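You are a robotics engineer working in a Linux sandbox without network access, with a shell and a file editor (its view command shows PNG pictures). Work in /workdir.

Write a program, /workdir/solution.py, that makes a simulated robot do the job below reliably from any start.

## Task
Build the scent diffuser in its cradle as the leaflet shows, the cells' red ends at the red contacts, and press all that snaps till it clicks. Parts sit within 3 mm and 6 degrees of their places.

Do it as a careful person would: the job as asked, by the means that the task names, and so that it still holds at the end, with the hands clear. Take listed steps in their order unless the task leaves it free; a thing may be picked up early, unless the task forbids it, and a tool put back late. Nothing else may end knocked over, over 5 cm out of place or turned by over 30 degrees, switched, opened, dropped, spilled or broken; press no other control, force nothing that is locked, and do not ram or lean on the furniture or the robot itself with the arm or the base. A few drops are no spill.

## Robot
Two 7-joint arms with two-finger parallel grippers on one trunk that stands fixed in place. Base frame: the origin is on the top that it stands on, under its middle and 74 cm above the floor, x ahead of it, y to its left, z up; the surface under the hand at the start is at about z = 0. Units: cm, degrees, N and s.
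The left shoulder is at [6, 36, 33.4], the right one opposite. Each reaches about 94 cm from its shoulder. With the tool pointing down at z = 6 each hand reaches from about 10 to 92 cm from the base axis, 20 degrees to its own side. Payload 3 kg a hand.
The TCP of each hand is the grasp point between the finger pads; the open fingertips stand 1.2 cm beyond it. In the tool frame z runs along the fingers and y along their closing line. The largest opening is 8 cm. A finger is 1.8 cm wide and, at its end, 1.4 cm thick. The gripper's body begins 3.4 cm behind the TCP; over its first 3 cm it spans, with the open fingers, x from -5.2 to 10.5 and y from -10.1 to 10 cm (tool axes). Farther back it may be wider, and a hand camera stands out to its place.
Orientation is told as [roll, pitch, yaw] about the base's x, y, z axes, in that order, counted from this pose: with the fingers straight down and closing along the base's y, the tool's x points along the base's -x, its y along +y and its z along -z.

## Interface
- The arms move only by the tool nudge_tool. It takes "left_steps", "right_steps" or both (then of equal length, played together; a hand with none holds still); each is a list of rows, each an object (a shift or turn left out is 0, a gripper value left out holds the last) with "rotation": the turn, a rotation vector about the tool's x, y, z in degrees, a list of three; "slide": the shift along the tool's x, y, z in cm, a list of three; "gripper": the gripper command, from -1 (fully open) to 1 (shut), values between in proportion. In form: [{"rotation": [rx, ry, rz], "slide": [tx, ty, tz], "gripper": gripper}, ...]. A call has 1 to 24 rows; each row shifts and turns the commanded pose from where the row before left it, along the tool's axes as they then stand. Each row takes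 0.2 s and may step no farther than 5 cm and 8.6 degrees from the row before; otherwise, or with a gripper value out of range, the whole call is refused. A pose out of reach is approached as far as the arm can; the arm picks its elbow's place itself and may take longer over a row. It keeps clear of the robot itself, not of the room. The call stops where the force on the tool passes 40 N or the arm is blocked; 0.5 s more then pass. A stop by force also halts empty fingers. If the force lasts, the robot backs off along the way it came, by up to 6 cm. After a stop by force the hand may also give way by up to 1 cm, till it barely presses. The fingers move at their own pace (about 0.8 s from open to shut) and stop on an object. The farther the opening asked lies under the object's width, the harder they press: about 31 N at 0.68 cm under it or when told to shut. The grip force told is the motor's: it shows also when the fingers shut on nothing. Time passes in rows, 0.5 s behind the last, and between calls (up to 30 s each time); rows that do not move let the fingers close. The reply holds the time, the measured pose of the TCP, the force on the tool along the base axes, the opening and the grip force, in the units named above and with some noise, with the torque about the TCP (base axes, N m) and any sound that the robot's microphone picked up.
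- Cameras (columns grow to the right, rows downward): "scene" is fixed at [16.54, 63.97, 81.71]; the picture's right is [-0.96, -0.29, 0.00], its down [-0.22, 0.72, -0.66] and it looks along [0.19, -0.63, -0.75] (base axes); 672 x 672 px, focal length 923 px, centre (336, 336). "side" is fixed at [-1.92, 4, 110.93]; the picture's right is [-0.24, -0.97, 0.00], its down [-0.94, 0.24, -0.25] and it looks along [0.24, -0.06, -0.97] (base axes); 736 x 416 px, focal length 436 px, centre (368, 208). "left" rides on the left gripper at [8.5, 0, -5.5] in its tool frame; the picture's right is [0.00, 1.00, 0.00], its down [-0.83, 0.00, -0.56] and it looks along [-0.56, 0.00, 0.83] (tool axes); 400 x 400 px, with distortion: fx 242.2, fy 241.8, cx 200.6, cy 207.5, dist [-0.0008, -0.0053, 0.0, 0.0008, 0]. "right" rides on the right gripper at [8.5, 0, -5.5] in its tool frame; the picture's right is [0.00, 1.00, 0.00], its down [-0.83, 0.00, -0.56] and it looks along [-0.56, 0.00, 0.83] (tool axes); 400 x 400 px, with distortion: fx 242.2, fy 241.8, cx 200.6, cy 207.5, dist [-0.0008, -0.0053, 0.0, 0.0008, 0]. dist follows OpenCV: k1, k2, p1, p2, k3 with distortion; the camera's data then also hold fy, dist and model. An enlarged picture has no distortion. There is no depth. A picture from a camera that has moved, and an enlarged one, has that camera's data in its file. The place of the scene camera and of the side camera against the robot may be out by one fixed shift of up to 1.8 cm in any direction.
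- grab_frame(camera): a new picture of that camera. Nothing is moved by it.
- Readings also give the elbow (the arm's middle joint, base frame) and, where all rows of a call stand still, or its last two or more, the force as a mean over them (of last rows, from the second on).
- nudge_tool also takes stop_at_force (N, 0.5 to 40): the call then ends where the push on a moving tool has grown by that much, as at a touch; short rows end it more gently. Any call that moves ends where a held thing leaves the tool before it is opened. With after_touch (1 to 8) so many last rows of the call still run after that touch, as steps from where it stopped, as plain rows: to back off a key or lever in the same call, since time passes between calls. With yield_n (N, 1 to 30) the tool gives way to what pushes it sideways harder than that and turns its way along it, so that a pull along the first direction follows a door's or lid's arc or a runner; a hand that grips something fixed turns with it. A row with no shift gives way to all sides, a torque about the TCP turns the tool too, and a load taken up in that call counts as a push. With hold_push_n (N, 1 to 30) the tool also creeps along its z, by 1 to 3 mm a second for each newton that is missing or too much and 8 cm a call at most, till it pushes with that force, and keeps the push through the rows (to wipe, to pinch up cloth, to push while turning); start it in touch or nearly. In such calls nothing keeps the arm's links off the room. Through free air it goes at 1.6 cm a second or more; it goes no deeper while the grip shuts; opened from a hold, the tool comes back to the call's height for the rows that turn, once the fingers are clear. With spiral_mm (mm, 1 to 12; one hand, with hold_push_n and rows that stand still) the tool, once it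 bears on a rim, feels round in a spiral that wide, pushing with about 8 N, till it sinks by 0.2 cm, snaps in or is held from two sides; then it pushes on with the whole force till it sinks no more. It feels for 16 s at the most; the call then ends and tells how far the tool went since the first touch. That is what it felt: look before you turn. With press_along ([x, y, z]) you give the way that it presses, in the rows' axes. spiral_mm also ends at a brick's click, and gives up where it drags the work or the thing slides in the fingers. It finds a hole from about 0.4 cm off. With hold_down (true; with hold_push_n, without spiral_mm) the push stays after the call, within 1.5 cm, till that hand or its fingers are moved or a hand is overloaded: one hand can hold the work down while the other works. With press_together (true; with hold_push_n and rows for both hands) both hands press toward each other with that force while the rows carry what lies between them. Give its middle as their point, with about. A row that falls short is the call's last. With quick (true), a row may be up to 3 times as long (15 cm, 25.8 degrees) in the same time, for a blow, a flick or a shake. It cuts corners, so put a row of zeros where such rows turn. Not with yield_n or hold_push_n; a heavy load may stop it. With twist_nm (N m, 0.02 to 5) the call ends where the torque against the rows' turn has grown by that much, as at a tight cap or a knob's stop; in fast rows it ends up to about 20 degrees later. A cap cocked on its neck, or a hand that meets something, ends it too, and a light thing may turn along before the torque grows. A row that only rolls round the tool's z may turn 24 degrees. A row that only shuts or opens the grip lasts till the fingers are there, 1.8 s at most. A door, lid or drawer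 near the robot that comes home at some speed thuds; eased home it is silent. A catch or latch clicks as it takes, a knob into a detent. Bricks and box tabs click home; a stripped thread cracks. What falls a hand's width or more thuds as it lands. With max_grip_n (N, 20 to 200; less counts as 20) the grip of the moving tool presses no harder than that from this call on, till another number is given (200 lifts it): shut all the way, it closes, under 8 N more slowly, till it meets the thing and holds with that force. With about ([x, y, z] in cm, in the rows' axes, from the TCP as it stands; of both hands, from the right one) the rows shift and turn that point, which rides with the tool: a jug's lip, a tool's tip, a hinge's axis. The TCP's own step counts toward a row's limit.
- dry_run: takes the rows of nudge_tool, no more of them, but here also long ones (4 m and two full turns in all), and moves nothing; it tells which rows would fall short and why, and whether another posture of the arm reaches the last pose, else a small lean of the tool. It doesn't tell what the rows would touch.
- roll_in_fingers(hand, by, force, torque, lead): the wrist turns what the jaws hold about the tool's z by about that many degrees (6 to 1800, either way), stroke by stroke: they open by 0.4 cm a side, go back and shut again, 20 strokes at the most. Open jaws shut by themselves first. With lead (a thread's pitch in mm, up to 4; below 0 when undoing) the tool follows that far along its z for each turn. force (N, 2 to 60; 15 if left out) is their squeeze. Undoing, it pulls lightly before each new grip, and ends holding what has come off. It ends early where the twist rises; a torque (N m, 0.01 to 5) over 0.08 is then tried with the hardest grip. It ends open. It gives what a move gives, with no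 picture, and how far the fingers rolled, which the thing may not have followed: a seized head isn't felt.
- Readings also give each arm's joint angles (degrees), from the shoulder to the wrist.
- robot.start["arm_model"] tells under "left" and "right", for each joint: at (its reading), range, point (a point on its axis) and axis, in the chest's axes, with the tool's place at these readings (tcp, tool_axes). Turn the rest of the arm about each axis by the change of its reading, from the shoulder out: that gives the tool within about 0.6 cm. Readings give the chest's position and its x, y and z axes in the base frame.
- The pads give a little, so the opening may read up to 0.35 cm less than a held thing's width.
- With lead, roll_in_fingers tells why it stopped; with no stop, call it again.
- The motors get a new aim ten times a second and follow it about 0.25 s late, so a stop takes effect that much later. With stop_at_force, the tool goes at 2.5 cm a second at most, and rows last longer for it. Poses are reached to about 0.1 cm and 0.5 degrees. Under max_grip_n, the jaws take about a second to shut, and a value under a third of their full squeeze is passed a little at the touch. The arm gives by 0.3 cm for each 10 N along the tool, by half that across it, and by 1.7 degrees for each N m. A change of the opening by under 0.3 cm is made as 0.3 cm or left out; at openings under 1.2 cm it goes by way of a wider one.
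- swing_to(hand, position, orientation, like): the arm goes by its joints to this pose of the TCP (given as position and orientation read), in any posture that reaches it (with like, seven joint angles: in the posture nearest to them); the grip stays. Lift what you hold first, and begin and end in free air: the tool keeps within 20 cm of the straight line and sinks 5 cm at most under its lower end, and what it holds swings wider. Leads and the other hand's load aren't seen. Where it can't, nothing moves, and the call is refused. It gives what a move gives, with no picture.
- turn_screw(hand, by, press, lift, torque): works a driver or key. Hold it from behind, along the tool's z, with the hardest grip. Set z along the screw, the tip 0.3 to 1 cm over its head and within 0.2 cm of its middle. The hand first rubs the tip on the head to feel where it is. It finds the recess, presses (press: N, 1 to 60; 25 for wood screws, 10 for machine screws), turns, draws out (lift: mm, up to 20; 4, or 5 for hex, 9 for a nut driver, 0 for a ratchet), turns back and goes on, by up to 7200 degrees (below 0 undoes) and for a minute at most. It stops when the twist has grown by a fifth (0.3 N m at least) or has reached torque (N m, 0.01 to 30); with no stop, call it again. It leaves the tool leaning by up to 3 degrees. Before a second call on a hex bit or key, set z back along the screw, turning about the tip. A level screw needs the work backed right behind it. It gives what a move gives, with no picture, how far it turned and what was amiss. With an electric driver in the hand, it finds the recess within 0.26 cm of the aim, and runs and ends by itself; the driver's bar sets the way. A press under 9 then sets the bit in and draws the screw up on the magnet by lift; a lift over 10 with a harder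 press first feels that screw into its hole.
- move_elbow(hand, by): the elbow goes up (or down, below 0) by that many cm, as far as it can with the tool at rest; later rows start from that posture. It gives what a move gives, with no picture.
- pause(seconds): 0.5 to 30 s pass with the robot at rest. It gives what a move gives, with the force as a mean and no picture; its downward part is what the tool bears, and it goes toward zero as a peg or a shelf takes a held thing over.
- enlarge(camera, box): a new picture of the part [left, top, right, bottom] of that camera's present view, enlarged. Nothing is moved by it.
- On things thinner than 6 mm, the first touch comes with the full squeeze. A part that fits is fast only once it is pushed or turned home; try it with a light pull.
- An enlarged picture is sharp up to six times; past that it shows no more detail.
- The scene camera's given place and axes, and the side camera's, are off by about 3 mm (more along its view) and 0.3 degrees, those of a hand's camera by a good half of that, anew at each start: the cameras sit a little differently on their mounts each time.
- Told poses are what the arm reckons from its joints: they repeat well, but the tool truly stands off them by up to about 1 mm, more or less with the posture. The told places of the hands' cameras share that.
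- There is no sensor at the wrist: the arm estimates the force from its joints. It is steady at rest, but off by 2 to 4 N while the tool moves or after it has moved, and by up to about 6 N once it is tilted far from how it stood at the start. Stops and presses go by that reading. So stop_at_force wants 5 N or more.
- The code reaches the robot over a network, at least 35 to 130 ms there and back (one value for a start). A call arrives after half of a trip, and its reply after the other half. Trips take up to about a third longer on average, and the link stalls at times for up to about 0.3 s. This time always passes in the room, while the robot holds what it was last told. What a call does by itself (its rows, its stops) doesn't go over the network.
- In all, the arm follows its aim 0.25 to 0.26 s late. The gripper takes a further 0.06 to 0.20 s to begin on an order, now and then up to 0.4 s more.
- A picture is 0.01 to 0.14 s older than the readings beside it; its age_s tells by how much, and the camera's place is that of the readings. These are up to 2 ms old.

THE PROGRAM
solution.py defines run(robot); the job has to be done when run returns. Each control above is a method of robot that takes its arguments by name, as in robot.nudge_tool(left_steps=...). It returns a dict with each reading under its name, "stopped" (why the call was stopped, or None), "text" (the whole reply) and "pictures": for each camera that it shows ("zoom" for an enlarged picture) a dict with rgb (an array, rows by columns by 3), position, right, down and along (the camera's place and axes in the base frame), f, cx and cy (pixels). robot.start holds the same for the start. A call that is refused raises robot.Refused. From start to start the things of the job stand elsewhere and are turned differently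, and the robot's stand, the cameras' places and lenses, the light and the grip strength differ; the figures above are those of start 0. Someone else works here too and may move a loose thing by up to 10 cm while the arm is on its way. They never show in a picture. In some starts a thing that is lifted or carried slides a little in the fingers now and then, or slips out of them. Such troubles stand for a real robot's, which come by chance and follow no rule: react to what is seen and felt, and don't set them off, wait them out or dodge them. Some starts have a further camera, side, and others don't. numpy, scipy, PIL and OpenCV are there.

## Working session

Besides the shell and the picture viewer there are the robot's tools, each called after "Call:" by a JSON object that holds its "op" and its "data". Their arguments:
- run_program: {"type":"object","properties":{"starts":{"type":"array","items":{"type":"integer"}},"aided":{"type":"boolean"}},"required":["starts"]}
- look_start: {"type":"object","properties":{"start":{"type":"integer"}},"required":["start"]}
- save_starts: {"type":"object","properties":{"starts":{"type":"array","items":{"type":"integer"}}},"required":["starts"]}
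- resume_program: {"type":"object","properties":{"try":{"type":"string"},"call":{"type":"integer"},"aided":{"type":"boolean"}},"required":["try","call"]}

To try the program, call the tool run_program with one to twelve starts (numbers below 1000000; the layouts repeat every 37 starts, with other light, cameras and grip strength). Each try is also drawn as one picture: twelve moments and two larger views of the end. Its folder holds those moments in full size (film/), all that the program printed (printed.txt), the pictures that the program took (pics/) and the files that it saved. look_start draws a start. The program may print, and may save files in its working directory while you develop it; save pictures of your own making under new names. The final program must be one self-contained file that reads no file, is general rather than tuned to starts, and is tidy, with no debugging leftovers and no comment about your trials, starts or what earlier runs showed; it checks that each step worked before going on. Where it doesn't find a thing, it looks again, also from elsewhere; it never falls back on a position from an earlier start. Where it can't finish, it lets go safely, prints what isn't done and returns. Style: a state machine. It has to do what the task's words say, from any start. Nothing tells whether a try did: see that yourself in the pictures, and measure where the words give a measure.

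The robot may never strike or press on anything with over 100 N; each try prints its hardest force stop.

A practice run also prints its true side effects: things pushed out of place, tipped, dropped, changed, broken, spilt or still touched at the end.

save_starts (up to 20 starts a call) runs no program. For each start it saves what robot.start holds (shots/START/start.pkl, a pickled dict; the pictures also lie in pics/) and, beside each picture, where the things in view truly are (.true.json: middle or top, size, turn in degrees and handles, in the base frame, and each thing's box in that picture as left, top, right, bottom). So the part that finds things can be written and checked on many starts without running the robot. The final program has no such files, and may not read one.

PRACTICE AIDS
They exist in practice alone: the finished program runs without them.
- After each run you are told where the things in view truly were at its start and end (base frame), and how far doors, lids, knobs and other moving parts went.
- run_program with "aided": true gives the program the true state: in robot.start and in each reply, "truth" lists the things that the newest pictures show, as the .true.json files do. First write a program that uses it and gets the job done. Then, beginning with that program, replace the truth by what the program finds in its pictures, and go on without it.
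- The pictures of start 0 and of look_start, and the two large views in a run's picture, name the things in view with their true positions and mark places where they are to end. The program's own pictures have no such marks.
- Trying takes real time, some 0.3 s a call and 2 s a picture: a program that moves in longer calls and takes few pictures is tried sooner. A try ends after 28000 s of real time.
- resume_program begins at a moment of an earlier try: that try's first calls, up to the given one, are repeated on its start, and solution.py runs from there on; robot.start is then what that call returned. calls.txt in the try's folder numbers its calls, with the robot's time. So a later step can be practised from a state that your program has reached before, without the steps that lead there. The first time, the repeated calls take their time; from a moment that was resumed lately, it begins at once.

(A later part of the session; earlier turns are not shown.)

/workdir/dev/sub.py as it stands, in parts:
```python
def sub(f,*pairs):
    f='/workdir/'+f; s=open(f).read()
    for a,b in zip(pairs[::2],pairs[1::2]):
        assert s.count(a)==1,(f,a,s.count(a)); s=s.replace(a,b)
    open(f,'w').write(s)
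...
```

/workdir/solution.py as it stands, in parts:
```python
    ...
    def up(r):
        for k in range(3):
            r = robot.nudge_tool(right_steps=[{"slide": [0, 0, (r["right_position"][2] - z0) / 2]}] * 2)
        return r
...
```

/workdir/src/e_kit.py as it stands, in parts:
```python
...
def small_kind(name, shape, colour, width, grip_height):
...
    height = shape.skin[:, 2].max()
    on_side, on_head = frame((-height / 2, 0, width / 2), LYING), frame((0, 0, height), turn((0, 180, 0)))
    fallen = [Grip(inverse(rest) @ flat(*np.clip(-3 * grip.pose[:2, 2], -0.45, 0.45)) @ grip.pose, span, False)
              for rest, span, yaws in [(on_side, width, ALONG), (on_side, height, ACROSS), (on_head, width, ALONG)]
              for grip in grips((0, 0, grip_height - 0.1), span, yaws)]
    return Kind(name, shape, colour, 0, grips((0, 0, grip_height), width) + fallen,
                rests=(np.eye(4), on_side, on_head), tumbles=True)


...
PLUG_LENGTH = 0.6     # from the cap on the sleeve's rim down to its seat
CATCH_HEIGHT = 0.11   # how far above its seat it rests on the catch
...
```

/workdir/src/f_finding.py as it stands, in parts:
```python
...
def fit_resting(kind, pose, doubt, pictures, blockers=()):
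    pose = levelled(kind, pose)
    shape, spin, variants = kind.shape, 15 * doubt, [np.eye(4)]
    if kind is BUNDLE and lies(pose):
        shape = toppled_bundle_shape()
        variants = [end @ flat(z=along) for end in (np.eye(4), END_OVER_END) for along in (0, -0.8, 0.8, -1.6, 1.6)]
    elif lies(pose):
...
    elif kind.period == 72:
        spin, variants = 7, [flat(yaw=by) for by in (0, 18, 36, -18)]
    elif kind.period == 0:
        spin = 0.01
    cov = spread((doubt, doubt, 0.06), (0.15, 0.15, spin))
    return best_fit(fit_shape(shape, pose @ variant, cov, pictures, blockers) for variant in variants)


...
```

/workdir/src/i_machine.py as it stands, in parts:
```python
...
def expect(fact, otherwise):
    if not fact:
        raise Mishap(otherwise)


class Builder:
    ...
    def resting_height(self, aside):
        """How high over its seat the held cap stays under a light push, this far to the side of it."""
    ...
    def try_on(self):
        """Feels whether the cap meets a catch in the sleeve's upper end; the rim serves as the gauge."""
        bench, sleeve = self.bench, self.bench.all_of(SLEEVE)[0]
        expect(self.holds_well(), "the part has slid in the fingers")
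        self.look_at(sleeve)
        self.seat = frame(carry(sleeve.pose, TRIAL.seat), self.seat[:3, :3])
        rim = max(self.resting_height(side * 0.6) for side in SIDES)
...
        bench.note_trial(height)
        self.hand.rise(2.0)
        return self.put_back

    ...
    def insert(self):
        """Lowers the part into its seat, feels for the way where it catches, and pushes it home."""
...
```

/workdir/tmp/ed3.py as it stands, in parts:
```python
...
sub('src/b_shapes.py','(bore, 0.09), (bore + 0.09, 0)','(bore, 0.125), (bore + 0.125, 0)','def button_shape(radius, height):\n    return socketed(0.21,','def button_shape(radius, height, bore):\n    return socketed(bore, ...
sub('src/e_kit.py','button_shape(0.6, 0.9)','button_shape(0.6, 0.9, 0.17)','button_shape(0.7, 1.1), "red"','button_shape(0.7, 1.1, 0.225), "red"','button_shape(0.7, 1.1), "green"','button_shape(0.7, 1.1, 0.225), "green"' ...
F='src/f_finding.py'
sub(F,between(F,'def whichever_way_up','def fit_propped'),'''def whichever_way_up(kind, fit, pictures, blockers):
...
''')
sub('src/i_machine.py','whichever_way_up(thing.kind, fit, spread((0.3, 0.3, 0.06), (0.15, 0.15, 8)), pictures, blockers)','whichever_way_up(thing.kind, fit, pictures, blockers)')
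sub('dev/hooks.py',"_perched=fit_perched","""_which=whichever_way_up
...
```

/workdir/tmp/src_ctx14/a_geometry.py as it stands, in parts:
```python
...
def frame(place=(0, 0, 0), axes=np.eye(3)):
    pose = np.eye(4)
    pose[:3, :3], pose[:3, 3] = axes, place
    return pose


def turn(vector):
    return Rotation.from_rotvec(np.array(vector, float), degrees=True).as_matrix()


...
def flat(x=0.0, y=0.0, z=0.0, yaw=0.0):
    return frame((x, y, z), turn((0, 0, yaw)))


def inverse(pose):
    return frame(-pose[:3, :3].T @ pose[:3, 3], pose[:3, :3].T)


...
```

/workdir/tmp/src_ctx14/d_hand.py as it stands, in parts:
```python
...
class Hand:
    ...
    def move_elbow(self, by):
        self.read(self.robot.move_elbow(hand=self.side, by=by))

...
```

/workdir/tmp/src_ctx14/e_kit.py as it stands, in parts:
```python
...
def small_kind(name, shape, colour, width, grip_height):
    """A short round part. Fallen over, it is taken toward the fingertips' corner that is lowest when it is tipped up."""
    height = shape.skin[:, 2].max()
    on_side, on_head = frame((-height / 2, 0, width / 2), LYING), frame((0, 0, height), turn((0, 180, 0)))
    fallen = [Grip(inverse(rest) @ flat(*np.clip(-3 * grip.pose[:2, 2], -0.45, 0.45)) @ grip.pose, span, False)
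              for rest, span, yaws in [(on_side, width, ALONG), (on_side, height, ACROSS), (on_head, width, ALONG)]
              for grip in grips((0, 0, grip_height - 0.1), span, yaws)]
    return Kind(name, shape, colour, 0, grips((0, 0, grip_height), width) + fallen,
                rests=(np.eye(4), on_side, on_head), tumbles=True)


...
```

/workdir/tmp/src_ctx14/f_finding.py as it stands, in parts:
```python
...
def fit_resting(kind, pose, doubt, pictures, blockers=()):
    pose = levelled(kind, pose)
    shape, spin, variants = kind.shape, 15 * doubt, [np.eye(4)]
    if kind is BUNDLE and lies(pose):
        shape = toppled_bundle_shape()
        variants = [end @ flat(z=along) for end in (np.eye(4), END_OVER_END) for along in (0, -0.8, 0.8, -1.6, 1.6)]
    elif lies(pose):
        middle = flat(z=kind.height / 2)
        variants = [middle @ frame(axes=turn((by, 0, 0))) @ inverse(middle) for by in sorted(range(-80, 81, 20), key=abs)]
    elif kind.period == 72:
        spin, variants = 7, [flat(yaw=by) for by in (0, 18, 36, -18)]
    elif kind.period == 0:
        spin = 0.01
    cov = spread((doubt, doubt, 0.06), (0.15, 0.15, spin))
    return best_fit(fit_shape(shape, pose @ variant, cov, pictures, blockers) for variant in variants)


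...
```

```bash
cd /workdir && cat dev/sub.py && python - <<'EOF'
import sys; sys.path.insert(0,'dev')
from sub import *
sub('src/i_machine.py','''        rim = max(self.resting_height(side * 0.6) for side in SIDES)
        height = min(self.resting_height(0) for _ in range(2)) - rim + PLUG_LENGTH
        expect(abs(height) < 0.3, "the cap doesn't go into the sleeve")
''','''        rim = max(self.resting_height(side * 0.6) for side in SIDES)
        middle = min(self.resting_height(0) for _ in range(2))
        rim_again = max(self.resting_height(side * 0.6) for side in SIDES)
        expect(abs(rim_again - rim) < 0.06, "the part has slid in the fingers")
        height = middle - (rim + rim_again) / 2 + PLUG_LENGTH
        expect(abs(height - CATCH_HEIGHT / 2) < 0.16, "the cap doesn't go into the sleeve")
''')
sub('src/e_kit.py','''    """A short round part. Fallen over, it is taken toward the fingertips' corner that is lowest when it is tipped up."""''',
'''    """A short round part. Fallen over, it is taken toward the fingertips' corner that ends lowest as it is righted."""''')
sub('src/f_finding.py','''        middle = flat(z=kind.height / 2)
        variants = [middle @ frame(axes=turn((by, 0, 0))) @ inverse(middle) for by in sorted(range(-80, 81, 20), key=abs)]
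''','''        middle, turns = flat(z=kind.height / 2), sorted(range(-80, 81, 20), key=abs)
        variants = [middle @ frame(axes=turn((by, 0, 0))) @ inverse(middle) for by in turns]
''')
EOF
awk 'length>120 {print FILENAME": "FNR}' src/*.py; cat src/h_planning.py
```

```text
def sub(f,*pairs):
    f='/workdir/'+f; s=open(f).read()
    for a,b in zip(pairs[::2],pairs[1::2]):
        assert s.count(a)==1,(f,a,s.count(a)); s=s.replace(a,b)
    open(f,'w').write(s)
def between(f,a,b):
    s=open('/workdir/'+f).read(); i=s.index(a); return s[i:s.index(b,i)]

# ----------------------------------------------------------------------------
# Choosing grips, places and ways
# ----------------------------------------------------------------------------

FINGER_PLAY = 0.7       # how much wider than a part the fingers open round it
STAGING_COST = 5.0      # of putting a part down on the way and taking it anew
LEANING_COST = 1.5      # of seating a part with the tool not upright
BLIND_COST = 2.5        # of a pickup from whose approach another thing hides the part
FAIR_COST = 12.0        # of a pickup that can be counted on
CARRYING_HEIGHT = 4.2   # of whatever is lowest on the hand
WAISTS = [(0, 99), (38, 99), (38, 62), (38, 54), (38, 46), (36, 38)]   # distances from the shoulder on a way
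FRONTS = (-99, 26, 34)                                                 # and how far ahead of the trunk it keeps


@dataclass
class Nudge:
    """How far the tool may stand off a grip, since the closing fingers draw the part into it."""
    aside: float = 0
    skew: float = 0
    play: float = FINGER_PLAY
    lift: float = 0

    def cost(self):
        return abs(self.aside) / 2 + abs(self.skew) / 15 + 3 * (FINGER_PLAY - self.play) + 10 * self.lift

    def opening(self, width):
        cosine, sine = polar(1.0, abs(self.skew))
        return (width + 1.5 * FINGER_WIDTH * sine) / cosine + 2 * abs(self.aside) + self.play

    def applied(self, tools):
        turned = flat(yaw=self.skew) @ tools
        turned[..., 3] = tools[..., 3]
        return raised(turned @ flat(y=self.aside), self.lift)


PLAIN = [Nudge()]
NARROW = PLAIN + [Nudge(play=0.4)]
NUDGES = NARROW + [Nudge(aside, skew) for aside in range(-3, 4) for skew in range(-24, 25, 8) if aside or skew]
SHALLOW = [Nudge(nudge.aside, nudge.skew, nudge.play, 0.3) for nudge in NUDGES]


@dataclass
class Pickup:
    cost: float
    hand: Hand
    thing: Thing
    twin: np.ndarray
    grip: Grip
    nudge: Nudge

    def origin(self):
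        return self.thing.pose @ self.twin

    def tool(self):
        return self.nudge.applied(self.origin() @ self.grip.pose)

    def opening(self):
        return self.nudge.opening(self.grip.width)


@dataclass
class Destination:
    cost: float = np.inf
    pose: np.ndarray = None   # on the table, or for a seat the twin of it
    seat: bool = False


def effort(hand, tools, lift=5.0):
    """The cost of working at these tool poses and above them."""
    strain = np.maximum(hand.strain(tools), hand.strain(raised(tools, lift)))
    level, down = np.abs(tools[..., 2, 1]) < 0.45, -tools[..., 2, 2]
    cost = strain ** 2 / 2 + 4 * strain ** 16 + 4 * (1 - down) + hand.reluctance(tools)
    return np.where((strain < 1) & level & (down > 0.55), cost, np.inf)


def clears_table(boxes, tool):
    corners = lowest_corners(boxes, tool)
    return corners[FINGERS].min() > -0.05 and corners[PALM].min() > 0.7


@cache
def landing(kind, grip, on_side):
    """The pose in which a part held so is let go to stand or lie; tilted, if a small part can't be got there else."""
    boxes, steepest = hand_boxes(grip.width), kind.tumbles * (20 if on_side else 30)
    for tilt in sorted(range(-steepest, steepest + 1, 5), key=abs):
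        pose = frame(axes=turn((0, tilt, 0))) @ kind.rests[on_side]
        pose = raised(pose, -carry(pose, kind.shape.skin)[:, 2].min()) if tilt else pose
        fall = max(0, 0.1 - lowest_corners(boxes, pose @ grip.pose)[FINGERS].min())
        tool = raised(pose, fall) @ grip.pose
        if fall < 0.45 and tool[2, 2] < -0.55 and clears_table(boxes, tool):
            return raised(pose, fall)
    return None


def tightness(near, tool, opening, least=0.1):
    """The cost of having little room at this tool pose."""
    boxes = hand_boxes(min(opening, WIDE_OPEN))
    if not clears_table(boxes, tool):
        return np.inf
    gap = near.gap(boxes, tool) - least
    return np.inf if gap < 0 else 0.1 * max(0, 2 - gap) ** 2 + 5 * max(0, 1 - gap / 0.4) ** 2


def cheapest(options, default=None):
    possible = (option for option in options if option and np.isfinite(option.cost))
    return min(possible, key=lambda option: option.cost, default=default)


class Planner:
    """Plans one step of the leaflet for the bench; for a thing that is taken early, only its move to a free place."""

    def __init__(self, bench, hands, step, early=None):
        self.bench, self.step, self.kind, self.early = bench, step, step.kind, early
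        self.all_holds = list(itertools.product(hands, self.kind.grips))
        self.twins = self.kind.twins
        if self.kind is SLEEVE and not bench.sleeve_trials:
            self.twins = np.vstack([self.twins, END_OVER_END @ self.twins])
        self.seatings = {}
        self.perched = next((thing for thing in bench.all_of(self.kind) if thing.perched), None)

    def pickups(self, thing, usable, nudges=PLAIN, doubt=ROOM_DOUBT):
        """For each of the usable hands and grips the best way to take the thing."""
        near, own = self.bench.surroundings([thing.pose[:3, 3]], thing, doubt), thing.points()
        nudges = nudges[:len(NARROW)] if thing.perched or props_under(thing, self.bench.fixtures) else nudges
        top, least_room = np.r_[thing.pose[:2, 3], own[:, 2].max()], -0.25 if thing.perched else 0.1
        for hand, grip in usable:
            fitting = [nudge for nudge in nudges if nudge.opening(grip.width) < WIDE_OPEN]
            tools = np.array([nudge.applied(thing.pose @ self.twins @ grip.pose) for nudge in fitting])
            costs, best = effort(hand, tools) + [[nudge.cost()] for nudge in fitting], None
            for n, k in zip(*np.unravel_index(np.argsort(costs, axis=None), costs.shape)):
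                if costs[n, k] >= (best.cost if best else np.inf):
                    break
                cost = costs[n, k] + tightness(near, tools[n, k], fitting[n].opening(grip.width), least_room)
                if np.isfinite(cost) and fitting[n].aside:
                    cost += tightness(near, tools[n, k], grip.width) / 2
                if np.isfinite(cost) and gap_between(hand_boxes(grip.width)[PALM], tools[n, k], own) > 0.3:
                    cost += BLIND_COST * near.hide(top, (raised(tools[n, k], 3) @ CAMERA_MOUNT)[:3, 3])
                    best = cheapest([best, Pickup(cost, hand, thing, self.twins[k], grip, fitting[n])])
            if best:
                yield best

    def can_take(self, thing):
        return any(pickup.cost < FAIR_COST for nudges in (PLAIN, NUDGES, SHALLOW)
                   for pickup in self.pickups(thing, self.all_holds, nudges))

    def seating(self, hand, grip):
        """The best twin of the seat for a part that is held so."""
        if (hand, grip) not in self.seatings:
            seat = raised(self.bench.seat(self.step), self.step.let_go)
            tools, near = seat @ self.kind.twins @ grip.pose, self.bench.surroundings([seat[:3, 3]], self.perched)
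            costs, best = effort(hand, tools, self.step.depth + 4) + (0 if grip.final else np.inf), np.inf
            costs += (angle_between(grip.pose[:3, 2], -UP) > 1) * LEANING_COST
            opening = grip.width + FINGER_PLAY
            for k in np.argsort(costs):
                costs[k] += tightness(near, tools[k], opening, -0.25) / 2 if costs[k] < best else np.inf
                best = min(best, costs[k])
            self.seatings[hand, grip] = Destination(best, self.kind.twins[costs.argmin()], True)
        return self.seatings[hand, grip]

    def onward(self, pose):
        """The hands and grips that get a part on from lying like this, each with what it costs after the pickup."""
        if pose[2, 2] > 0.9:
            costs = {(hand, grip): self.seating(hand, grip).cost for hand, grip in self.all_holds}
            return {way: cost for way, cost in costs.items() if cost < min(costs.values()) + 3}
        return {(hand, grip): STAGING_COST + 2 for hand, grip in self.all_holds
                if all(landing(self.kind, grip, on_side) is not None for on_side in (False, True))}

    def free_poses(self, rest):
        """Poses on the table with room round the part, and that room."""
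        room = self.bench.room
        free = np.pad(room.bare[1:-1, 1:-1], 1)
        for thing in self.bench.placed() + self.bench.fixtures + self.bench.loose:
            free[room.grid.cells_under(thing.points())] = False
        space = ndimage.distance_transform_edt(free) * room.grid.cell
        rows, columns = np.nonzero(space[::7, ::7] > 3)
        places = np.array([flat(*place) for place in room.grid.places(7 * rows, 7 * columns)])
        poses = (places[:, None] @ np.array([flat(yaw=yaw) @ rest for yaw in range(0, 360, 20)])).reshape(-1, 4, 4)
        foot = self.kind.shape.skin[::len(self.kind.shape.skin) // 40 + 1]
        margin = room.grid.values_at(space, foot @ poses[:, :3, :3].transpose(0, 2, 1) + poses[:, None, :3, 3]).min(1)
        return poses[margin > 2], margin[margin > 2]

    @cached_property
    def spots(self):
        """For standing and for lying: free poses on the table, with a first guess of the cost of going on from each."""
        found = []
        for rest in self.kind.rests[:2]:
            poses, margin = self.free_poses(rest)
            guess = np.full(len(poses), np.inf)
            twins = self.kind.twins[::1 if self.kind.period else 3] if rest[2, 2] > 0.9 else [np.eye(4)]
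            for ((hand, grip), cost), twin in itertools.product(self.onward(rest).items(), twins):
                guess = np.minimum(guess, effort(hand, poses @ (twin @ grip.pose)) + cost)
            found.append((poses, guess + 3 / margin))
        return found

    def staging(self, hand, grip, origin):
        """The best place to put the part down so that it can be taken anew."""
        ways_down = [(poses, guess, poses @ inverse(rest) @ landing(self.kind, grip, lies(rest)))
                     for rest, (poses, guess) in zip(self.kind.rests, self.spots)
                     if landing(self.kind, grip, lies(rest)) is not None]
        best = Destination()
        if not ways_down:
            return best
        resting, guess, poses = (np.concatenate(column) for column in zip(*ways_down))
        costs = guess + effort(hand, poses @ grip.pose) + 0.015 * np.linalg.norm(poses[:, :3, 3] - origin, axis=1)
        for _ in range(200):
            k = costs.argmin()
            if STAGING_COST + costs[k] >= best.cost:
                break
            near = self.bench.surroundings([poses[k, :3, 3]])
            cost = STAGING_COST + costs[k] + tightness(near, poses[k] @ grip.pose, grip.width + 2, least=0.4)
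            if cost < best.cost:
                onward = self.onward(resting[k])
                again = [pickup.cost + onward[pickup.hand, pickup.grip]
                         for pickup in self.pickups(Thing(self.kind, resting[k]), onward)]
                cost += max(0, min(again, default=np.inf) - guess[k])
                best = cheapest([best, Destination(cost, poses[k])], best)
            unlike = np.abs(poses - poses[k]).max((1, 2))
            costs += np.where(unlike < 0.7, np.inf, 0.1 * np.isinf(cost) * (unlike < 6))
        return best

    def destination(self, hand, grip, origin, ceiling=np.inf):
        seating = Destination() if self.early else self.seating(hand, grip)
        if min(seating.cost, ceiling) < STAGING_COST + 1:
            return seating
        return cheapest([seating, self.staging(hand, grip, origin)], seating)

    def best_of(self, options, at_work):
        """The pickup that costs least with all that has to follow it."""
        best, least = None, np.inf
        for pickup in sorted(options, key=lambda way: way.cost + min(self.seating(way.hand, way.grip).cost, 6)):
            cost = pickup.cost + 0.3 * (pickup.hand is not at_work)
            if cost < least:
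                cost += self.destination(pickup.hand, pickup.grip, pickup.thing.pose[:3, 3], least - cost).cost
            if cost < least:
                best, least = pickup, cost
        return best

    def best_pickup(self, at_work):
        """Bolder nudges are tried as long as no pickup is good enough; the last resort may brush the room."""
        first, options = self.early or self.perched, []
        things = [first] if first else self.bench.all_of(self.kind)
        for nudges, doubt, good_enough in [(PLAIN, ROOM_DOUBT, 4), (NUDGES, ROOM_DOUBT, 12),
                                           (SHALLOW, ROOM_DOUBT, 20), (NUDGES, -0.9, 0)]:
            options += [pickup for thing in things for pickup in self.pickups(thing, self.all_holds, nudges, doubt)]
            best = self.best_of(options, at_work)
            if best and best.cost < good_enough:
                break
        return best


def ways(bench, hand, goal, boxes, floor):
    """Clear ways to the goal, the lowest first. Each is a list of legs: up, in, round the shoulder, out and down."""
    a, b = hand.round_shoulder(hand.pose), hand.round_shoulder(goal)
    near = bench.surroundings([(max(FRONTS), goal[1, 3], 0)] + [pose[:3, 3] for pose in [hand.pose, *hand.arc(a, b)]])
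    short = apart(hand.pose, goal)[0] < 3
    hanging = max(pose[2, 3] - lowest_corners(boxes, pose).min() for pose in (hand.pose, goal))
    floor = min(a[2], b[2]) if short else floor + hanging
    options = {}
    for front, waist in itertools.product(FRONTS, WAISTS):
        hubs = [hand.round_shoulder(flat(x=max(0, front - pose[0, 3])) @ pose) for pose in (hand.pose, goal)]
        detour = 0
        for hub, pose in zip(hubs, (hand.pose, goal)):
            hub[0] = np.clip(hub[0], *waist)
            detour += apart(hand.pose_at(*hub), pose)[0]
        for height in max(floor, min(a[2], b[2])) + np.arange(0, 40, 2.5):
            tops = np.array([a, *hubs, b])
            tops[:, 2] = np.maximum(tops[:, 2], height)
            options[round(height + 0.15 * detour, 3)] = [a, *tops, b]
    margin = min(1.5, *(near.gap(boxes, pose) for pose in (hand.pose, goal))) - 0.1
    for cost in sorted(options):
        legs = [hand.arc(start, end) for start, end in itertools.pairwise(options[cost])
                if np.abs(end - start).max() > 0.01]
        poses = [hand.pose] + sum(legs, [])
        if hand.strain(np.array(poses[1:] or poses)).max() > max(1.02, hand.strain(hand.pose)):
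            continue
        if all(near.gap(boxes, pose) > margin for pose in poses_between(poses)):
            yield legs


def poses_between(corners):
    for start, end in itertools.pairwise(corners):
        count = int(np.ceil((apart(start, end) / (2.0, 10.0)).max()))
        yield from (shifted(start, step_between(start, end) * (k + 1) / count) for k in range(count))
```

```bash
cd /workdir && grep -n "== step 7" -A28 runs/052_start2030/log.txt | cut -c1-230; ls runs/052_start2030/state_* | tr '\n' ' '; echo; grep -l "passes\|over 40\|40 N" runs/0[34]*/log.txt runs/052*/log.txt | head -30
```

```text
100:== step 7 cover call 534 t 550 real 591
101-  plan cover left cost 3.6 at [ 14.88 -16.87   2.51] yaw -181 lean 8 final True call 534
102-    050_cover_approach_at s0.74 n695 p4 d[-0.02  0.   -0.12  0.01 -0.16  0.28]
103-    051_cover_carry_held s0.73 n611 p4 d[-0.05 -0.01 -0.03  0.16 -0.06 -0.02]
104-  carry cost 3.5 seat [19.0, 2.7, 14.9, 158.4, 21.9, 15.9, -77.0]
105-    052_cover_align_held s0.74 n617 p4 d[0.04 0.02 0.04 0.17 0.1  0.02]
106-    053_cover_align_work s0.53 n852 p6 d[-0.08 -0.14 -0.05  0.14  0.05  0.09]
107-    054_cover_align_held s0.75 n611 p4 d[-0.03  0.03 -0.06 -0.04 -0.01 -0.06]
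108-     # 594  row 4 (left hand): touch  F[0.9 0.8 7.4] w5.77 off[-0.05  0.03  0.2 ]
109-     # 595 push 8   F[ 2.  -1.   4.6] w5.77 off[-0.07  0.05  0.21]
110-     # 596 push 15 row 5 (left hand): the force on the tool passed its limit at 54 N (the readings are from after the stop) {'heard': 'snap'} F[ 2.5 -3.8 -2.5] w5.77 off[-0.04  0.03  0.1 ]
111-    TRUE cover [-0.06  0.01  2.6 ] y-0 t0 clicked
112-== step 8 battery hatch call 599 t 627 real 682
113-  plan hatch left cost 0.2 at [50.72 38.84  2.22] yaw -2 lean 15 final True call 599
114-    055_hatch_approach_at s0.59 n365 p4 d[ 0.12  0.01 -0.07  0.12  0.27 -0.28]
115-    056_hatch_carry_held s0.55 n279 p4 d[ 0.    0.14  0.04  0.33  0.32 -0.07]
116-  carry cost 2.2 seat [18.7, -3.6, 15.7, 167.5, 17.4, 29.5, 18.0]
117-    057_hatch_align_held s0.51 n267 p4 d[-0.02  0.01 -0.05 -0.41 -0.08 -0.06]
118-    058_hatch_align_work s0.61 n618 p4 d[-0.07  0.1  -0.01 -0.11  0.15  0.21]
119-    059_hatch_align_held s0.52 n277 p4 d[ 0.02 -0.02  0.02 -0.14  0.05 -0.44]
120-    060_hatch_align_work s0.60 n618 p4 d[-0.   -0.01  0.01 -0.09  0.16  0.01]
121-     # 652  row 6 (left hand): touch  F[0.  0.8 1.4] w2.69 off[0.07 0.02 0.15]
122-     # 653 push 8  {'heard': 'snap'} F[-0.3  1.1  7.2] w2.69 off[ 0.08 -0.02 -0.01]
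123-    TRUE battery hatch [-5.57  0.13  4.2 ] y-0 t0 clicked
124-== step 9 red key cap call 656 t 670 real 727
125-  plan cap right cost 0.2 at [ 50.63 -10.17   1.4 ] yaw -15 lean 0 final True call 656
126-    061_cap_approach_at s0.76 n154 p1 d[ 0.02 -0.1   0.   -0.   -0.03 -0.  ]
127-    062_cap_carry_held s0.84 n90 p1 d[ 0.01 -0.06  0.06  0.93  0.16  0.  ]
128-  carry cost 0.3 seat [16.8, 33.1, 46.1, 127.4, -40.6, 35.2, 17.0]
runs/052_start2030/state_1008.pkl runs/052_start2030/state_1074.pkl runs/052_start2030/state_111.pkl runs/052_start2030/state_1115.pkl runs/052_start2030/state_1158.pkl runs/052_start2030/state_1242.pkl runs/052_start2030/state_1285.pkl runs/052_start2030/state_1329.pkl runs/052_start2030/state_1415.pkl runs/052_start2030/state_1483.pkl runs/052_start2030/state_1545.pkl runs/052_start2030/state_180.pkl runs/052_start2030/state_228.pkl runs/052_start2030/state_281.pkl runs/052_start2030/state_350.pkl runs/052_start2030/state_418.pkl runs/052_start2030/state_460.pkl runs/052_start2030/state_51.pkl runs/052_start2030/state_534.pkl runs/052_start2030/state_599.pkl runs/052_start2030/state_656.pkl runs/052_start2030/state_707.pkl runs/052_start2030/state_755.pkl runs/052_start2030/state_803.pkl runs/052_start2030/state_857.pkl runs/052_start2030/state_931.pkl 
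runs/037_start77/log.txt
runs/043_start88/log.txt
runs/045_start114/log.txt
runs/045_start139/log.txt
runs/046_start112/log.txt
```

```bash
cd /workdir && grep -H "push [0-9]" runs/04[3-9]*/log.txt runs/052*/log.txt | grep -v "touch" | grep "row\|force" | cut -c1-250 | head -20; cat dev/p_drop2.py
```

```text
runs/046_start142/log.txt:     # 837 push 15 row 4 (left hand): the force on the tool passed its limit at 44 N (the readings are from after the stop) {'heard': 'snap'} F[ 0.5  0.6 -1.4] w5.8 off[-0.02 -0.07 -0.07]
runs/052_start2030/log.txt:     # 596 push 15 row 5 (left hand): the force on the tool passed its limit at 54 N (the readings are from after the stop) {'heard': 'snap'} F[ 2.5 -3.8 -2.5] w5.77 off[-0.04  0.03  0.1 ]
def patch(b):
    if int(os.getcwd().split('start')[-1].split('/')[0] if 'start' in os.getcwd() else 0)<0: return
    rng=np.random.default_rng(int(abs(b.hands[0].pose[:3,3].sum())*1000)); done=set(); real=b.align
    def align():
        st,h=b.step,b.hand
        if st not in done and st.kind.tumbles:
            done.add(st)
            if rng.random()<.6:
                off=rng.normal(size=2)*rng.choice([.5,1.6,4.5]); lean=rng.choice([-20,35,48,48])
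                b.look_at_held(); h.follow([raised(h.pose,3)],2.)
                goal=shifted(b.tool_over_seat(st.depth+2),(*off,0)); goal[:3,:3]=tool_axes(tool_yaw(goal),lean); goal=b.clear_above(goal,.4)
                if h.can_follow([raised(goal,3),goal]): h.follow([raised(goal,3),goal],2.)
                h.open_to(b.pickup.grip.width+1.2); h.rest(1.); h.dropped=True
                raise Mishap(f'TEST DROP {off} {lean}')
        return real()
    b.align=align
```

```bash
cd /workdir && sed -n 590,598p runs/052_start2030/calls.txt; cat > solution.py <<'EOF'
import numpy as np
from scipy.spatial.transform import Rotation
def run(robot):
    def tell(tag, r):
        print(tag, r["left_position"], r["left_orientation"], r["left_wrist_force"], r["left_gripper_width"], r["left_joint angles"], r.get("heard"), (r["stopped"] or "")[:90])
    r = robot.pause(seconds=0.5); tell("start", r)
    A = Rotation.from_euler("xyz", r["left_orientation"], degrees=True).as_matrix() @ np.diag([-1, 1, -1])
    down = -A[2]
    for k in range(14):
        r = robot.nudge_tool(left_steps=[{"slide": (0.05 * down).tolist()}] * 2 + [{}, {}]); tell("step", r)
        if r.get("heard") or r["stopped"] or r["left_wrist_force"][2] > 25: break
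EOF
```

```text
590 611.9 s nudge_tool
591 612.6 s nudge_tool
592 613.4 s nudge_tool
593 618.8 s nudge_tool
594 620.3 s nudge_tool
595 622.1 s nudge_tool
596 623.6 s nudge_tool
597 625.1 s nudge_tool
598 626.3 s nudge_tool
```

Call:
{"op": "resume_program", "data": {"try": "052_start2030", "call": 595}}

```text
start 2030: the program ran to its end; ended at 626 s after 3 calls; force stops 0; side effects: df cover is still touched; picture: runs/055_start2030/film.png
truly, at the start (base frame, cm): diffuser chassis middle [28.4, 30.7, 1.6], turned -165.0 degrees; small fan middle [63.6, 36.1, 0.5], turned -93.0 degrees; circuit board middle [40.4, 46.6, 1.4], turned -41.0 degrees; filter pad middle [13.6, 8.1, 0.5], turned 104.0 degrees; scented tube bundle middle [41.4, -19.2, 3.4], turned 67.0 degrees; fan retainer middle [24.7, 40.0, 0.5], turned -17.0 degrees; fan retainer middle [57.0, 39.4, 0.5], turned -18.0 degrees; battery cell middle [40.4, 30.1, 0.7], turned -102.0 degrees; battery cell middle [50.0, 33.8, 0.7], turned -1.0 degrees; diffuser cover middle [14.9, -16.9, 1.7], turned 180.0 degrees; battery hatch middle [50.9, 38.8, 0.8], turned -93.0 degrees; speed knob middle [39.6, 14.0, 0.8], turned -133.0 degrees; green key cap middle [25.4, 1.5, 0.6], turned -73.0 degrees; red key cap middle [50.6, -10.2, 0.6], turned 54.0 degrees; turret cup middle [47.1, 20.3, 1.7], turned -39.0 degrees; clear sleeve middle [53.2, -25.0, 2.8], turned 149.0 degrees
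truly, at the end (base frame, cm): diffuser chassis middle [29.5, 14.1, 2.2], turned -90.0 degrees; small fan middle [29.4, 8.6, 2.6], turned -90.0 degrees; circuit board middle [29.5, 14.1, 4.0], turned -90.0 degrees; filter pad middle [13.6, 8.1, 0.5], turned 104.0 degrees; scented tube bundle middle [41.4, -19.2, 3.4], turned 67.0 degrees; fan retainer middle [31.1, 7.0, 3.6], turned -169.0 degrees; battery cell middle [30.6, 19.7, 2.9], turned -90.0 degrees; battery cell middle [28.4, 19.7, 2.9], turned -91.0 degrees; diffuser cover middle [29.5, 14.1, 3.2], turned -90.0 degrees; battery hatch middle [50.9, 38.8, 0.8], turned -93.0 degrees; speed knob middle [39.6, 14.0, 0.8], turned -133.0 degrees; green key cap middle [25.4, 1.5, 0.6], turned -73.0 degrees; red key cap middle [50.6, -10.2, 0.6], turned 54.0 degrees; turret cup middle [47.1, 20.3, 1.7], turned -39.0 degrees; clear sleeve middle [53.2, -25.0, 2.8], turned 149.0 degrees; vent cap middle [43.5, 2.7, 1.0], turned 3.0 degrees
start [29.38, 14.11, 4.06] [0.2, -7.7, -89.9] [1.6, -0.7, 4.6] 5.77 [25.9, 14.8, 28.8, 161.2, 76.6, -2.7, -113.1] None 
step [29.37, 14.12, 4.05] [0.2, -7.7, -89.9] [3.2, -2.3, 6.2] 5.77 [25.7, 14.9, 28.9, 161.2, 76.9, -2.8, -113.5] None 
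step [29.42, 14.08, 3.95] [0.2, -7.8, -89.9] [0.4, -3.9, -2.2] 5.77 [25.0, 15.3, 29.6, 160.8, 78.0, -3.1, -114.8] snap
```

```bash
cd /workdir && cat > solution.py <<'EOF'
import numpy as np
from scipy.spatial.transform import Rotation
def run(robot):
    def tell(tag, r):
        print(tag, r["left_position"], r["left_orientation"], r["left_wrist_force"], r["left_gripper_width"], r["left_joint angles"], r.get("heard"), (r["stopped"] or "")[:90])
    r = robot.pause(seconds=0.5); tell("start", r)
    A = Rotation.from_euler("xyz", r["left_orientation"], degrees=True).as_matrix() @ np.diag([-1, 1, -1])
    down = -A[2]
    for f in (8, 15):
        r = robot.nudge_tool(left_steps=[{}] * 6, hold_push_n=f, press_along=down.tolist()); tell("push", r)
    for k in range(6):
        r = robot.nudge_tool(left_steps=[{}] * 6, hold_push_n=15, press_along=down.tolist()); tell("push after", r)
    for k in range(8):
        r = robot.nudge_tool(left_steps=[{"slide": (0.05 * down).tolist()}] * 2 + [{}, {}]); tell("step", r)
        if r["stopped"] or r["left_wrist_force"][2] > 25: break
EOF
```

```text
(no output)
```

Call:
{"op": "resume_program", "data": {"try": "052_start2030", "call": 595}}

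```text
start 2030: the program ran to its end; ended at 638 s after 10 calls; force stops 4, the hardest at 81 N; side effects: df cover is still touched; picture: runs/056_start2030/film.png
truly, at the start (base frame, cm): diffuser chassis middle [28.4, 30.7, 1.6], turned -165.0 degrees; small fan middle [63.6, 36.1, 0.5], turned -93.0 degrees; circuit board middle [40.4, 46.6, 1.4], turned -41.0 degrees; filter pad middle [13.6, 8.1, 0.5], turned 104.0 degrees; scented tube bundle middle [41.4, -19.2, 3.4], turned 67.0 degrees; fan retainer middle [24.7, 40.0, 0.5], turned -17.0 degrees; fan retainer middle [57.0, 39.4, 0.5], turned -18.0 degrees; battery cell middle [40.4, 30.1, 0.7], turned -102.0 degrees; battery cell middle [50.0, 33.8, 0.7], turned -1.0 degrees; diffuser cover middle [14.9, -16.9, 1.7], turned 180.0 degrees; battery hatch middle [50.9, 38.8, 0.8], turned -93.0 degrees; speed knob middle [39.6, 14.0, 0.8], turned -133.0 degrees; green key cap middle [25.4, 1.5, 0.6], turned -73.0 degrees; red key cap middle [50.6, -10.2, 0.6], turned 54.0 degrees; turret cup middle [47.1, 20.3, 1.7], turned -39.0 degrees; clear sleeve middle [53.2, -25.0, 2.8], turned 149.0 degrees
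truly, at the end (base frame, cm): diffuser chassis middle [29.5, 14.0, 2.1], turned -90.0 degrees; small fan middle [29.4, 8.5, 2.6], turned -90.0 degrees; circuit board middle [29.5, 14.1, 4.0], turned -90.0 degrees; filter pad middle [13.6, 8.1, 0.5], turned 104.0 degrees; scented tube bundle middle [41.4, -19.2, 3.4], turned 67.0 degrees; battery cell middle [30.6, 19.6, 2.9], turned -90.0 degrees; battery cell middle [28.4, 19.6, 2.9], turned -90.0 degrees; diffuser cover middle [29.5, 14.0, 3.2], turned -90.0 degrees; battery hatch middle [50.9, 38.8, 0.8], turned -93.0 degrees; speed knob middle [39.6, 14.0, 0.8], turned -133.0 degrees; green key cap middle [25.4, 1.5, 0.6], turned -73.0 degrees; red key cap middle [50.6, -10.2, 0.6], turned 54.0 degrees; turret cup middle [47.1, 20.3, 1.7], turned -39.0 degrees; clear sleeve middle [53.2, -25.0, 2.8], turned 149.0 degrees; vent cap middle [43.5, 2.7, 1.0], turned 3.0 degrees; leaflet middle [67.8, 6.4, 13.3], turned -89.0 degrees
start [29.38, 14.11, 4.06] [0.2, -7.7, -89.9] [1.6, -0.7, 4.6] 5.77 [25.9, 14.8, 28.8, 161.2, 76.6, -2.7, -113.1] None 
push [29.4, 14.13, 4.06] [0.1, -7.7, -89.9] [1.8, -1.2, 6.5] 5.77 [26.0, 14.7, 28.6, 161.3, 76.2, -2.6, -112.9] None 
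push [29.38, 14.1, 4.03] [0.3, -7.7, -89.9] [1.1, -0.7, 14.4] 5.77 [25.4, 15.1, 29.3, 161.0, 77.5, -3.0, -114.1] None 
push after [29.45, 14.05, 3.94] [0.5, -7.9, -89.8] [-0.6, -1.6, 3.8] 5.77 [23.8, 15.9, 31.0, 160.2, 80.8, -3.9, -117.4] snap stopped in row 3 (left hand): the force on the tool passed its limit at 69 N (the readings
push after [29.5, 14.05, 4.02] [0.5, -7.9, -89.8] [-0.2, 0.0, -1.4] 5.77 [24.0, 15.6, 30.6, 160.5, 79.4, -3.6, -116.1] None stopped in row 6 (left hand): the force on the tool passed its limit at 81 N (the readings
push after [29.45, 14.09, 3.91] [0.5, -7.9, -89.8] [-0.8, -1.6, 24.2] 5.77 [23.2, 16.0, 31.4, 160.2, 80.4, -4.0, -117.2] None 
push after [29.41, 14.09, 3.92] [0.4, -7.9, -89.9] [5.9, -3.8, -3.8] 5.77 [23.5, 15.8, 31.2, 160.4, 79.7, -3.8, -116.4] None 
push after [29.43, 14.08, 3.91] [0.5, -7.9, -89.8] [4.0, -2.8, -1.1] 5.77 [22.8, 16.1, 31.9, 160.2, 80.8, -4.2, -117.6] None stopped in row 2 (left hand): the force on the tool passed its limit at 62 N (the readings
push after [29.46, 14.09, 3.9] [0.8, -7.9, -89.8] [7.0, -5.3, 24.4] 5.77 [21.5, 16.6, 33.2, 159.8, 82.4, -4.9, -119.4] None 
step [29.44, 14.07, 3.93] [0.8, -8.0, -89.9] [0.4, -0.7, -1.5] 5.77 [21.2, 16.7, 33.7, 159.6, 83.4, -5.1, -120.3] None stopped in row 2 (left hand): the force on the tool passed its limit at 51 N (the readings
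```

```bash
cd /workdir && cat > solution.py <<'EOF'
import numpy as np
from scipy.spatial.transform import Rotation
def run(robot):
    def tell(tag, r):
        print(tag, r["left_position"], r["left_orientation"], r["left_wrist_force"], r["left_elbow"], r["left_joint angles"], r.get("heard"), (r["stopped"] or "")[-75:-40])
    r = robot.pause(seconds=0.5); tell("start", r)
    A = Rotation.from_euler("xyz", r["left_orientation"], degrees=True).as_matrix() @ np.diag([-1, 1, -1])
    down = -A[2]
    r = robot.nudge_tool(left_steps=[{"slide": (-0.2 * down).tolist()}] * 2); tell("up", r)
    for by in (-3, -3, -4):
        r = robot.move_elbow(hand="left", by=by); tell("elbow", r)
    r = robot.nudge_tool(left_steps=[{"slide": (0.1 * down).tolist()}] * 7, stop_at_force=8); tell("down", r)
    for f in (8, 15, 15, 15, 15, 21, 21, 21):
        r = robot.nudge_tool(left_steps=[{}] * 6, hold_push_n=f, press_along=down.tolist()); tell("push", r)
EOF
```

```text
(no output)
```

Call:
{"op": "resume_program", "data": {"try": "052_start2030", "call": 595}}

```text
start 2030: the program ran to its end; ended at 645 s after 14 calls; force stops 0; side effects: df cover is still touched; picture: runs/057_start2030/film.png
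truly, at the start (base frame, cm): diffuser chassis middle [28.4, 30.7, 1.6], turned -165.0 degrees; small fan middle [63.6, 36.1, 0.5], turned -93.0 degrees; circuit board middle [40.4, 46.6, 1.4], turned -41.0 degrees; filter pad middle [13.6, 8.1, 0.5], turned 104.0 degrees; scented tube bundle middle [41.4, -19.2, 3.4], turned 67.0 degrees; fan retainer middle [24.7, 40.0, 0.5], turned -17.0 degrees; fan retainer middle [57.0, 39.4, 0.5], turned -18.0 degrees; battery cell middle [40.4, 30.1, 0.7], turned -102.0 degrees; battery cell middle [50.0, 33.8, 0.7], turned -1.0 degrees; diffuser cover middle [14.9, -16.9, 1.7], turned 180.0 degrees; battery hatch middle [50.9, 38.8, 0.8], turned -93.0 degrees; speed knob middle [39.6, 14.0, 0.8], turned -133.0 degrees; green key cap middle [25.4, 1.5, 0.6], turned -73.0 degrees; red key cap middle [50.6, -10.2, 0.6], turned 54.0 degrees; turret cup middle [47.1, 20.3, 1.7], turned -39.0 degrees; clear sleeve middle [53.2, -25.0, 2.8], turned 149.0 degrees
truly, at the end (base frame, cm): diffuser chassis middle [29.5, 14.1, 2.1], turned -90.0 degrees; small fan middle [29.5, 8.6, 2.6], turned -90.0 degrees; circuit board middle [29.5, 14.1, 4.0], turned -90.0 degrees; filter pad middle [13.6, 8.1, 0.5], turned 104.0 degrees; scented tube bundle middle [41.4, -19.2, 3.4], turned 67.0 degrees; battery cell middle [30.6, 19.7, 2.9], turned -90.0 degrees; battery cell middle [28.4, 19.7, 2.9], turned -91.0 degrees; diffuser cover middle [29.5, 14.1, 3.2], turned -90.0 degrees; battery hatch middle [50.9, 38.8, 0.8], turned -93.0 degrees; speed knob middle [39.6, 14.0, 0.8], turned -133.0 degrees; green key cap middle [25.4, 1.5, 0.6], turned -73.0 degrees; red key cap middle [50.6, -10.2, 0.6], turned 54.0 degrees; turret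 cup middle [47.1, 20.3, 1.7], turned -39.0 degrees; clear sleeve middle [53.2, -25.0, 2.8], turned 149.0 degrees; vent cap middle [43.5, 2.7, 1.0], turned 3.0 degrees; leaflet middle [67.8, 6.4, 13.3], turned -89.0 degrees
start [29.38, 14.11, 4.06] [0.2, -7.7, -89.9] [1.6, -0.7, 4.6] [17.8, 25.79, 62.08] [25.9, 14.8, 28.8, 161.2, 76.6, -2.7, -113.1] None 
up [29.38, 14.06, 4.42] [0.3, -7.8, -89.9] [0.2, -0.2, -1.3] [17.19, 26.01, 62.39] [27.2, 13.5, 27.6, 162.0, 74.2, -2.0, -110.5] None 
elbow [29.4, 14.06, 4.4] [0.4, -7.8, -89.9] [0.7, -0.1, -1.9] [2.1, 16.6, 59.32] [123.0, 28.5, -62.2, 160.3, 94.8, 27.9, -117.7] None 
elbow [29.41, 14.08, 4.4] [0.3, -7.8, -89.9] [-0.1, 0.8, -1.0] [-0.49, 15.41, 57.89] [127.9, 33.7, -66.1, 160.4, 96.4, 33.2, -117.0] None 
elbow [29.39, 14.08, 4.39] [0.3, -7.8, -89.9] [0.2, 0.0, -1.6] [-4.8, 13.7, 54.71] [134.1, 42.8, -70.2, 160.8, 99.1, 42.3, -115.4] None 
down [29.47, 14.08, 4.09] [0.2, -7.7, -89.8] [1.5, 0.5, 0.5] [-4.57, 13.4, 54.5] [133.2, 43.1, -69.3, 160.5, 99.6, 42.4, -115.7] None the commanded pose now lies on the 
push [29.43, 14.08, 4.07] [0.2, -7.7, -89.8] [2.3, -0.2, 6.7] [-4.57, 13.4, 54.5] [133.2, 43.0, -69.2, 160.5, 99.6, 42.3, -115.8] None 
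push [29.45, 14.06, 3.96] [0.2, -7.7, -89.8] [-0.9, -1.9, 15.3] [-4.49, 13.29, 54.4] [132.8, 43.1, -68.9, 160.3, 99.8, 42.4, -115.9] snap 
push [29.45, 14.07, 3.96] [0.2, -7.7, -89.8] [2.1, -1.7, 14.6] [-4.49, 13.29, 54.4] [132.8, 43.1, -68.9, 160.4, 99.8, 42.3, -115.9] None 
push [29.44, 14.07, 3.96] [0.2, -7.7, -89.8] [1.9, -1.6, 14.6] [-4.49, 13.29, 54.4] [132.8, 43.1, -68.9, 160.4, 99.8, 42.3, -115.9] None 
push [29.44, 14.07, 3.96] [0.2, -7.7, -89.8] [1.8, -1.4, 14.6] [-4.49, 13.29, 54.4] [132.8, 43.1, -68.9, 160.4, 99.8, 42.3, -115.9] None 
push [29.46, 14.08, 3.96] [0.2, -7.7, -89.8] [-1.6, -2.0, 19.1] [-4.4, 13.31, 54.48] [132.7, 43.1, -68.8, 160.4, 99.8, 42.3, -116.0] None 
push [29.46, 14.08, 3.96] [0.2, -7.7, -89.8] [1.7, -2.0, 18.4] [-4.4, 13.31, 54.48] [132.7, 43.0, -68.8, 160.4, 99.8, 42.2, -116.0] None 
push [29.46, 14.08, 3.96] [0.2, -7.7, -89.8] [1.4, -2.1, 21.8] [-4.4, 13.31, 54.48] [132.6, 42.9, -68.8, 160.4, 99.8, 42.1, -116.0] None
```

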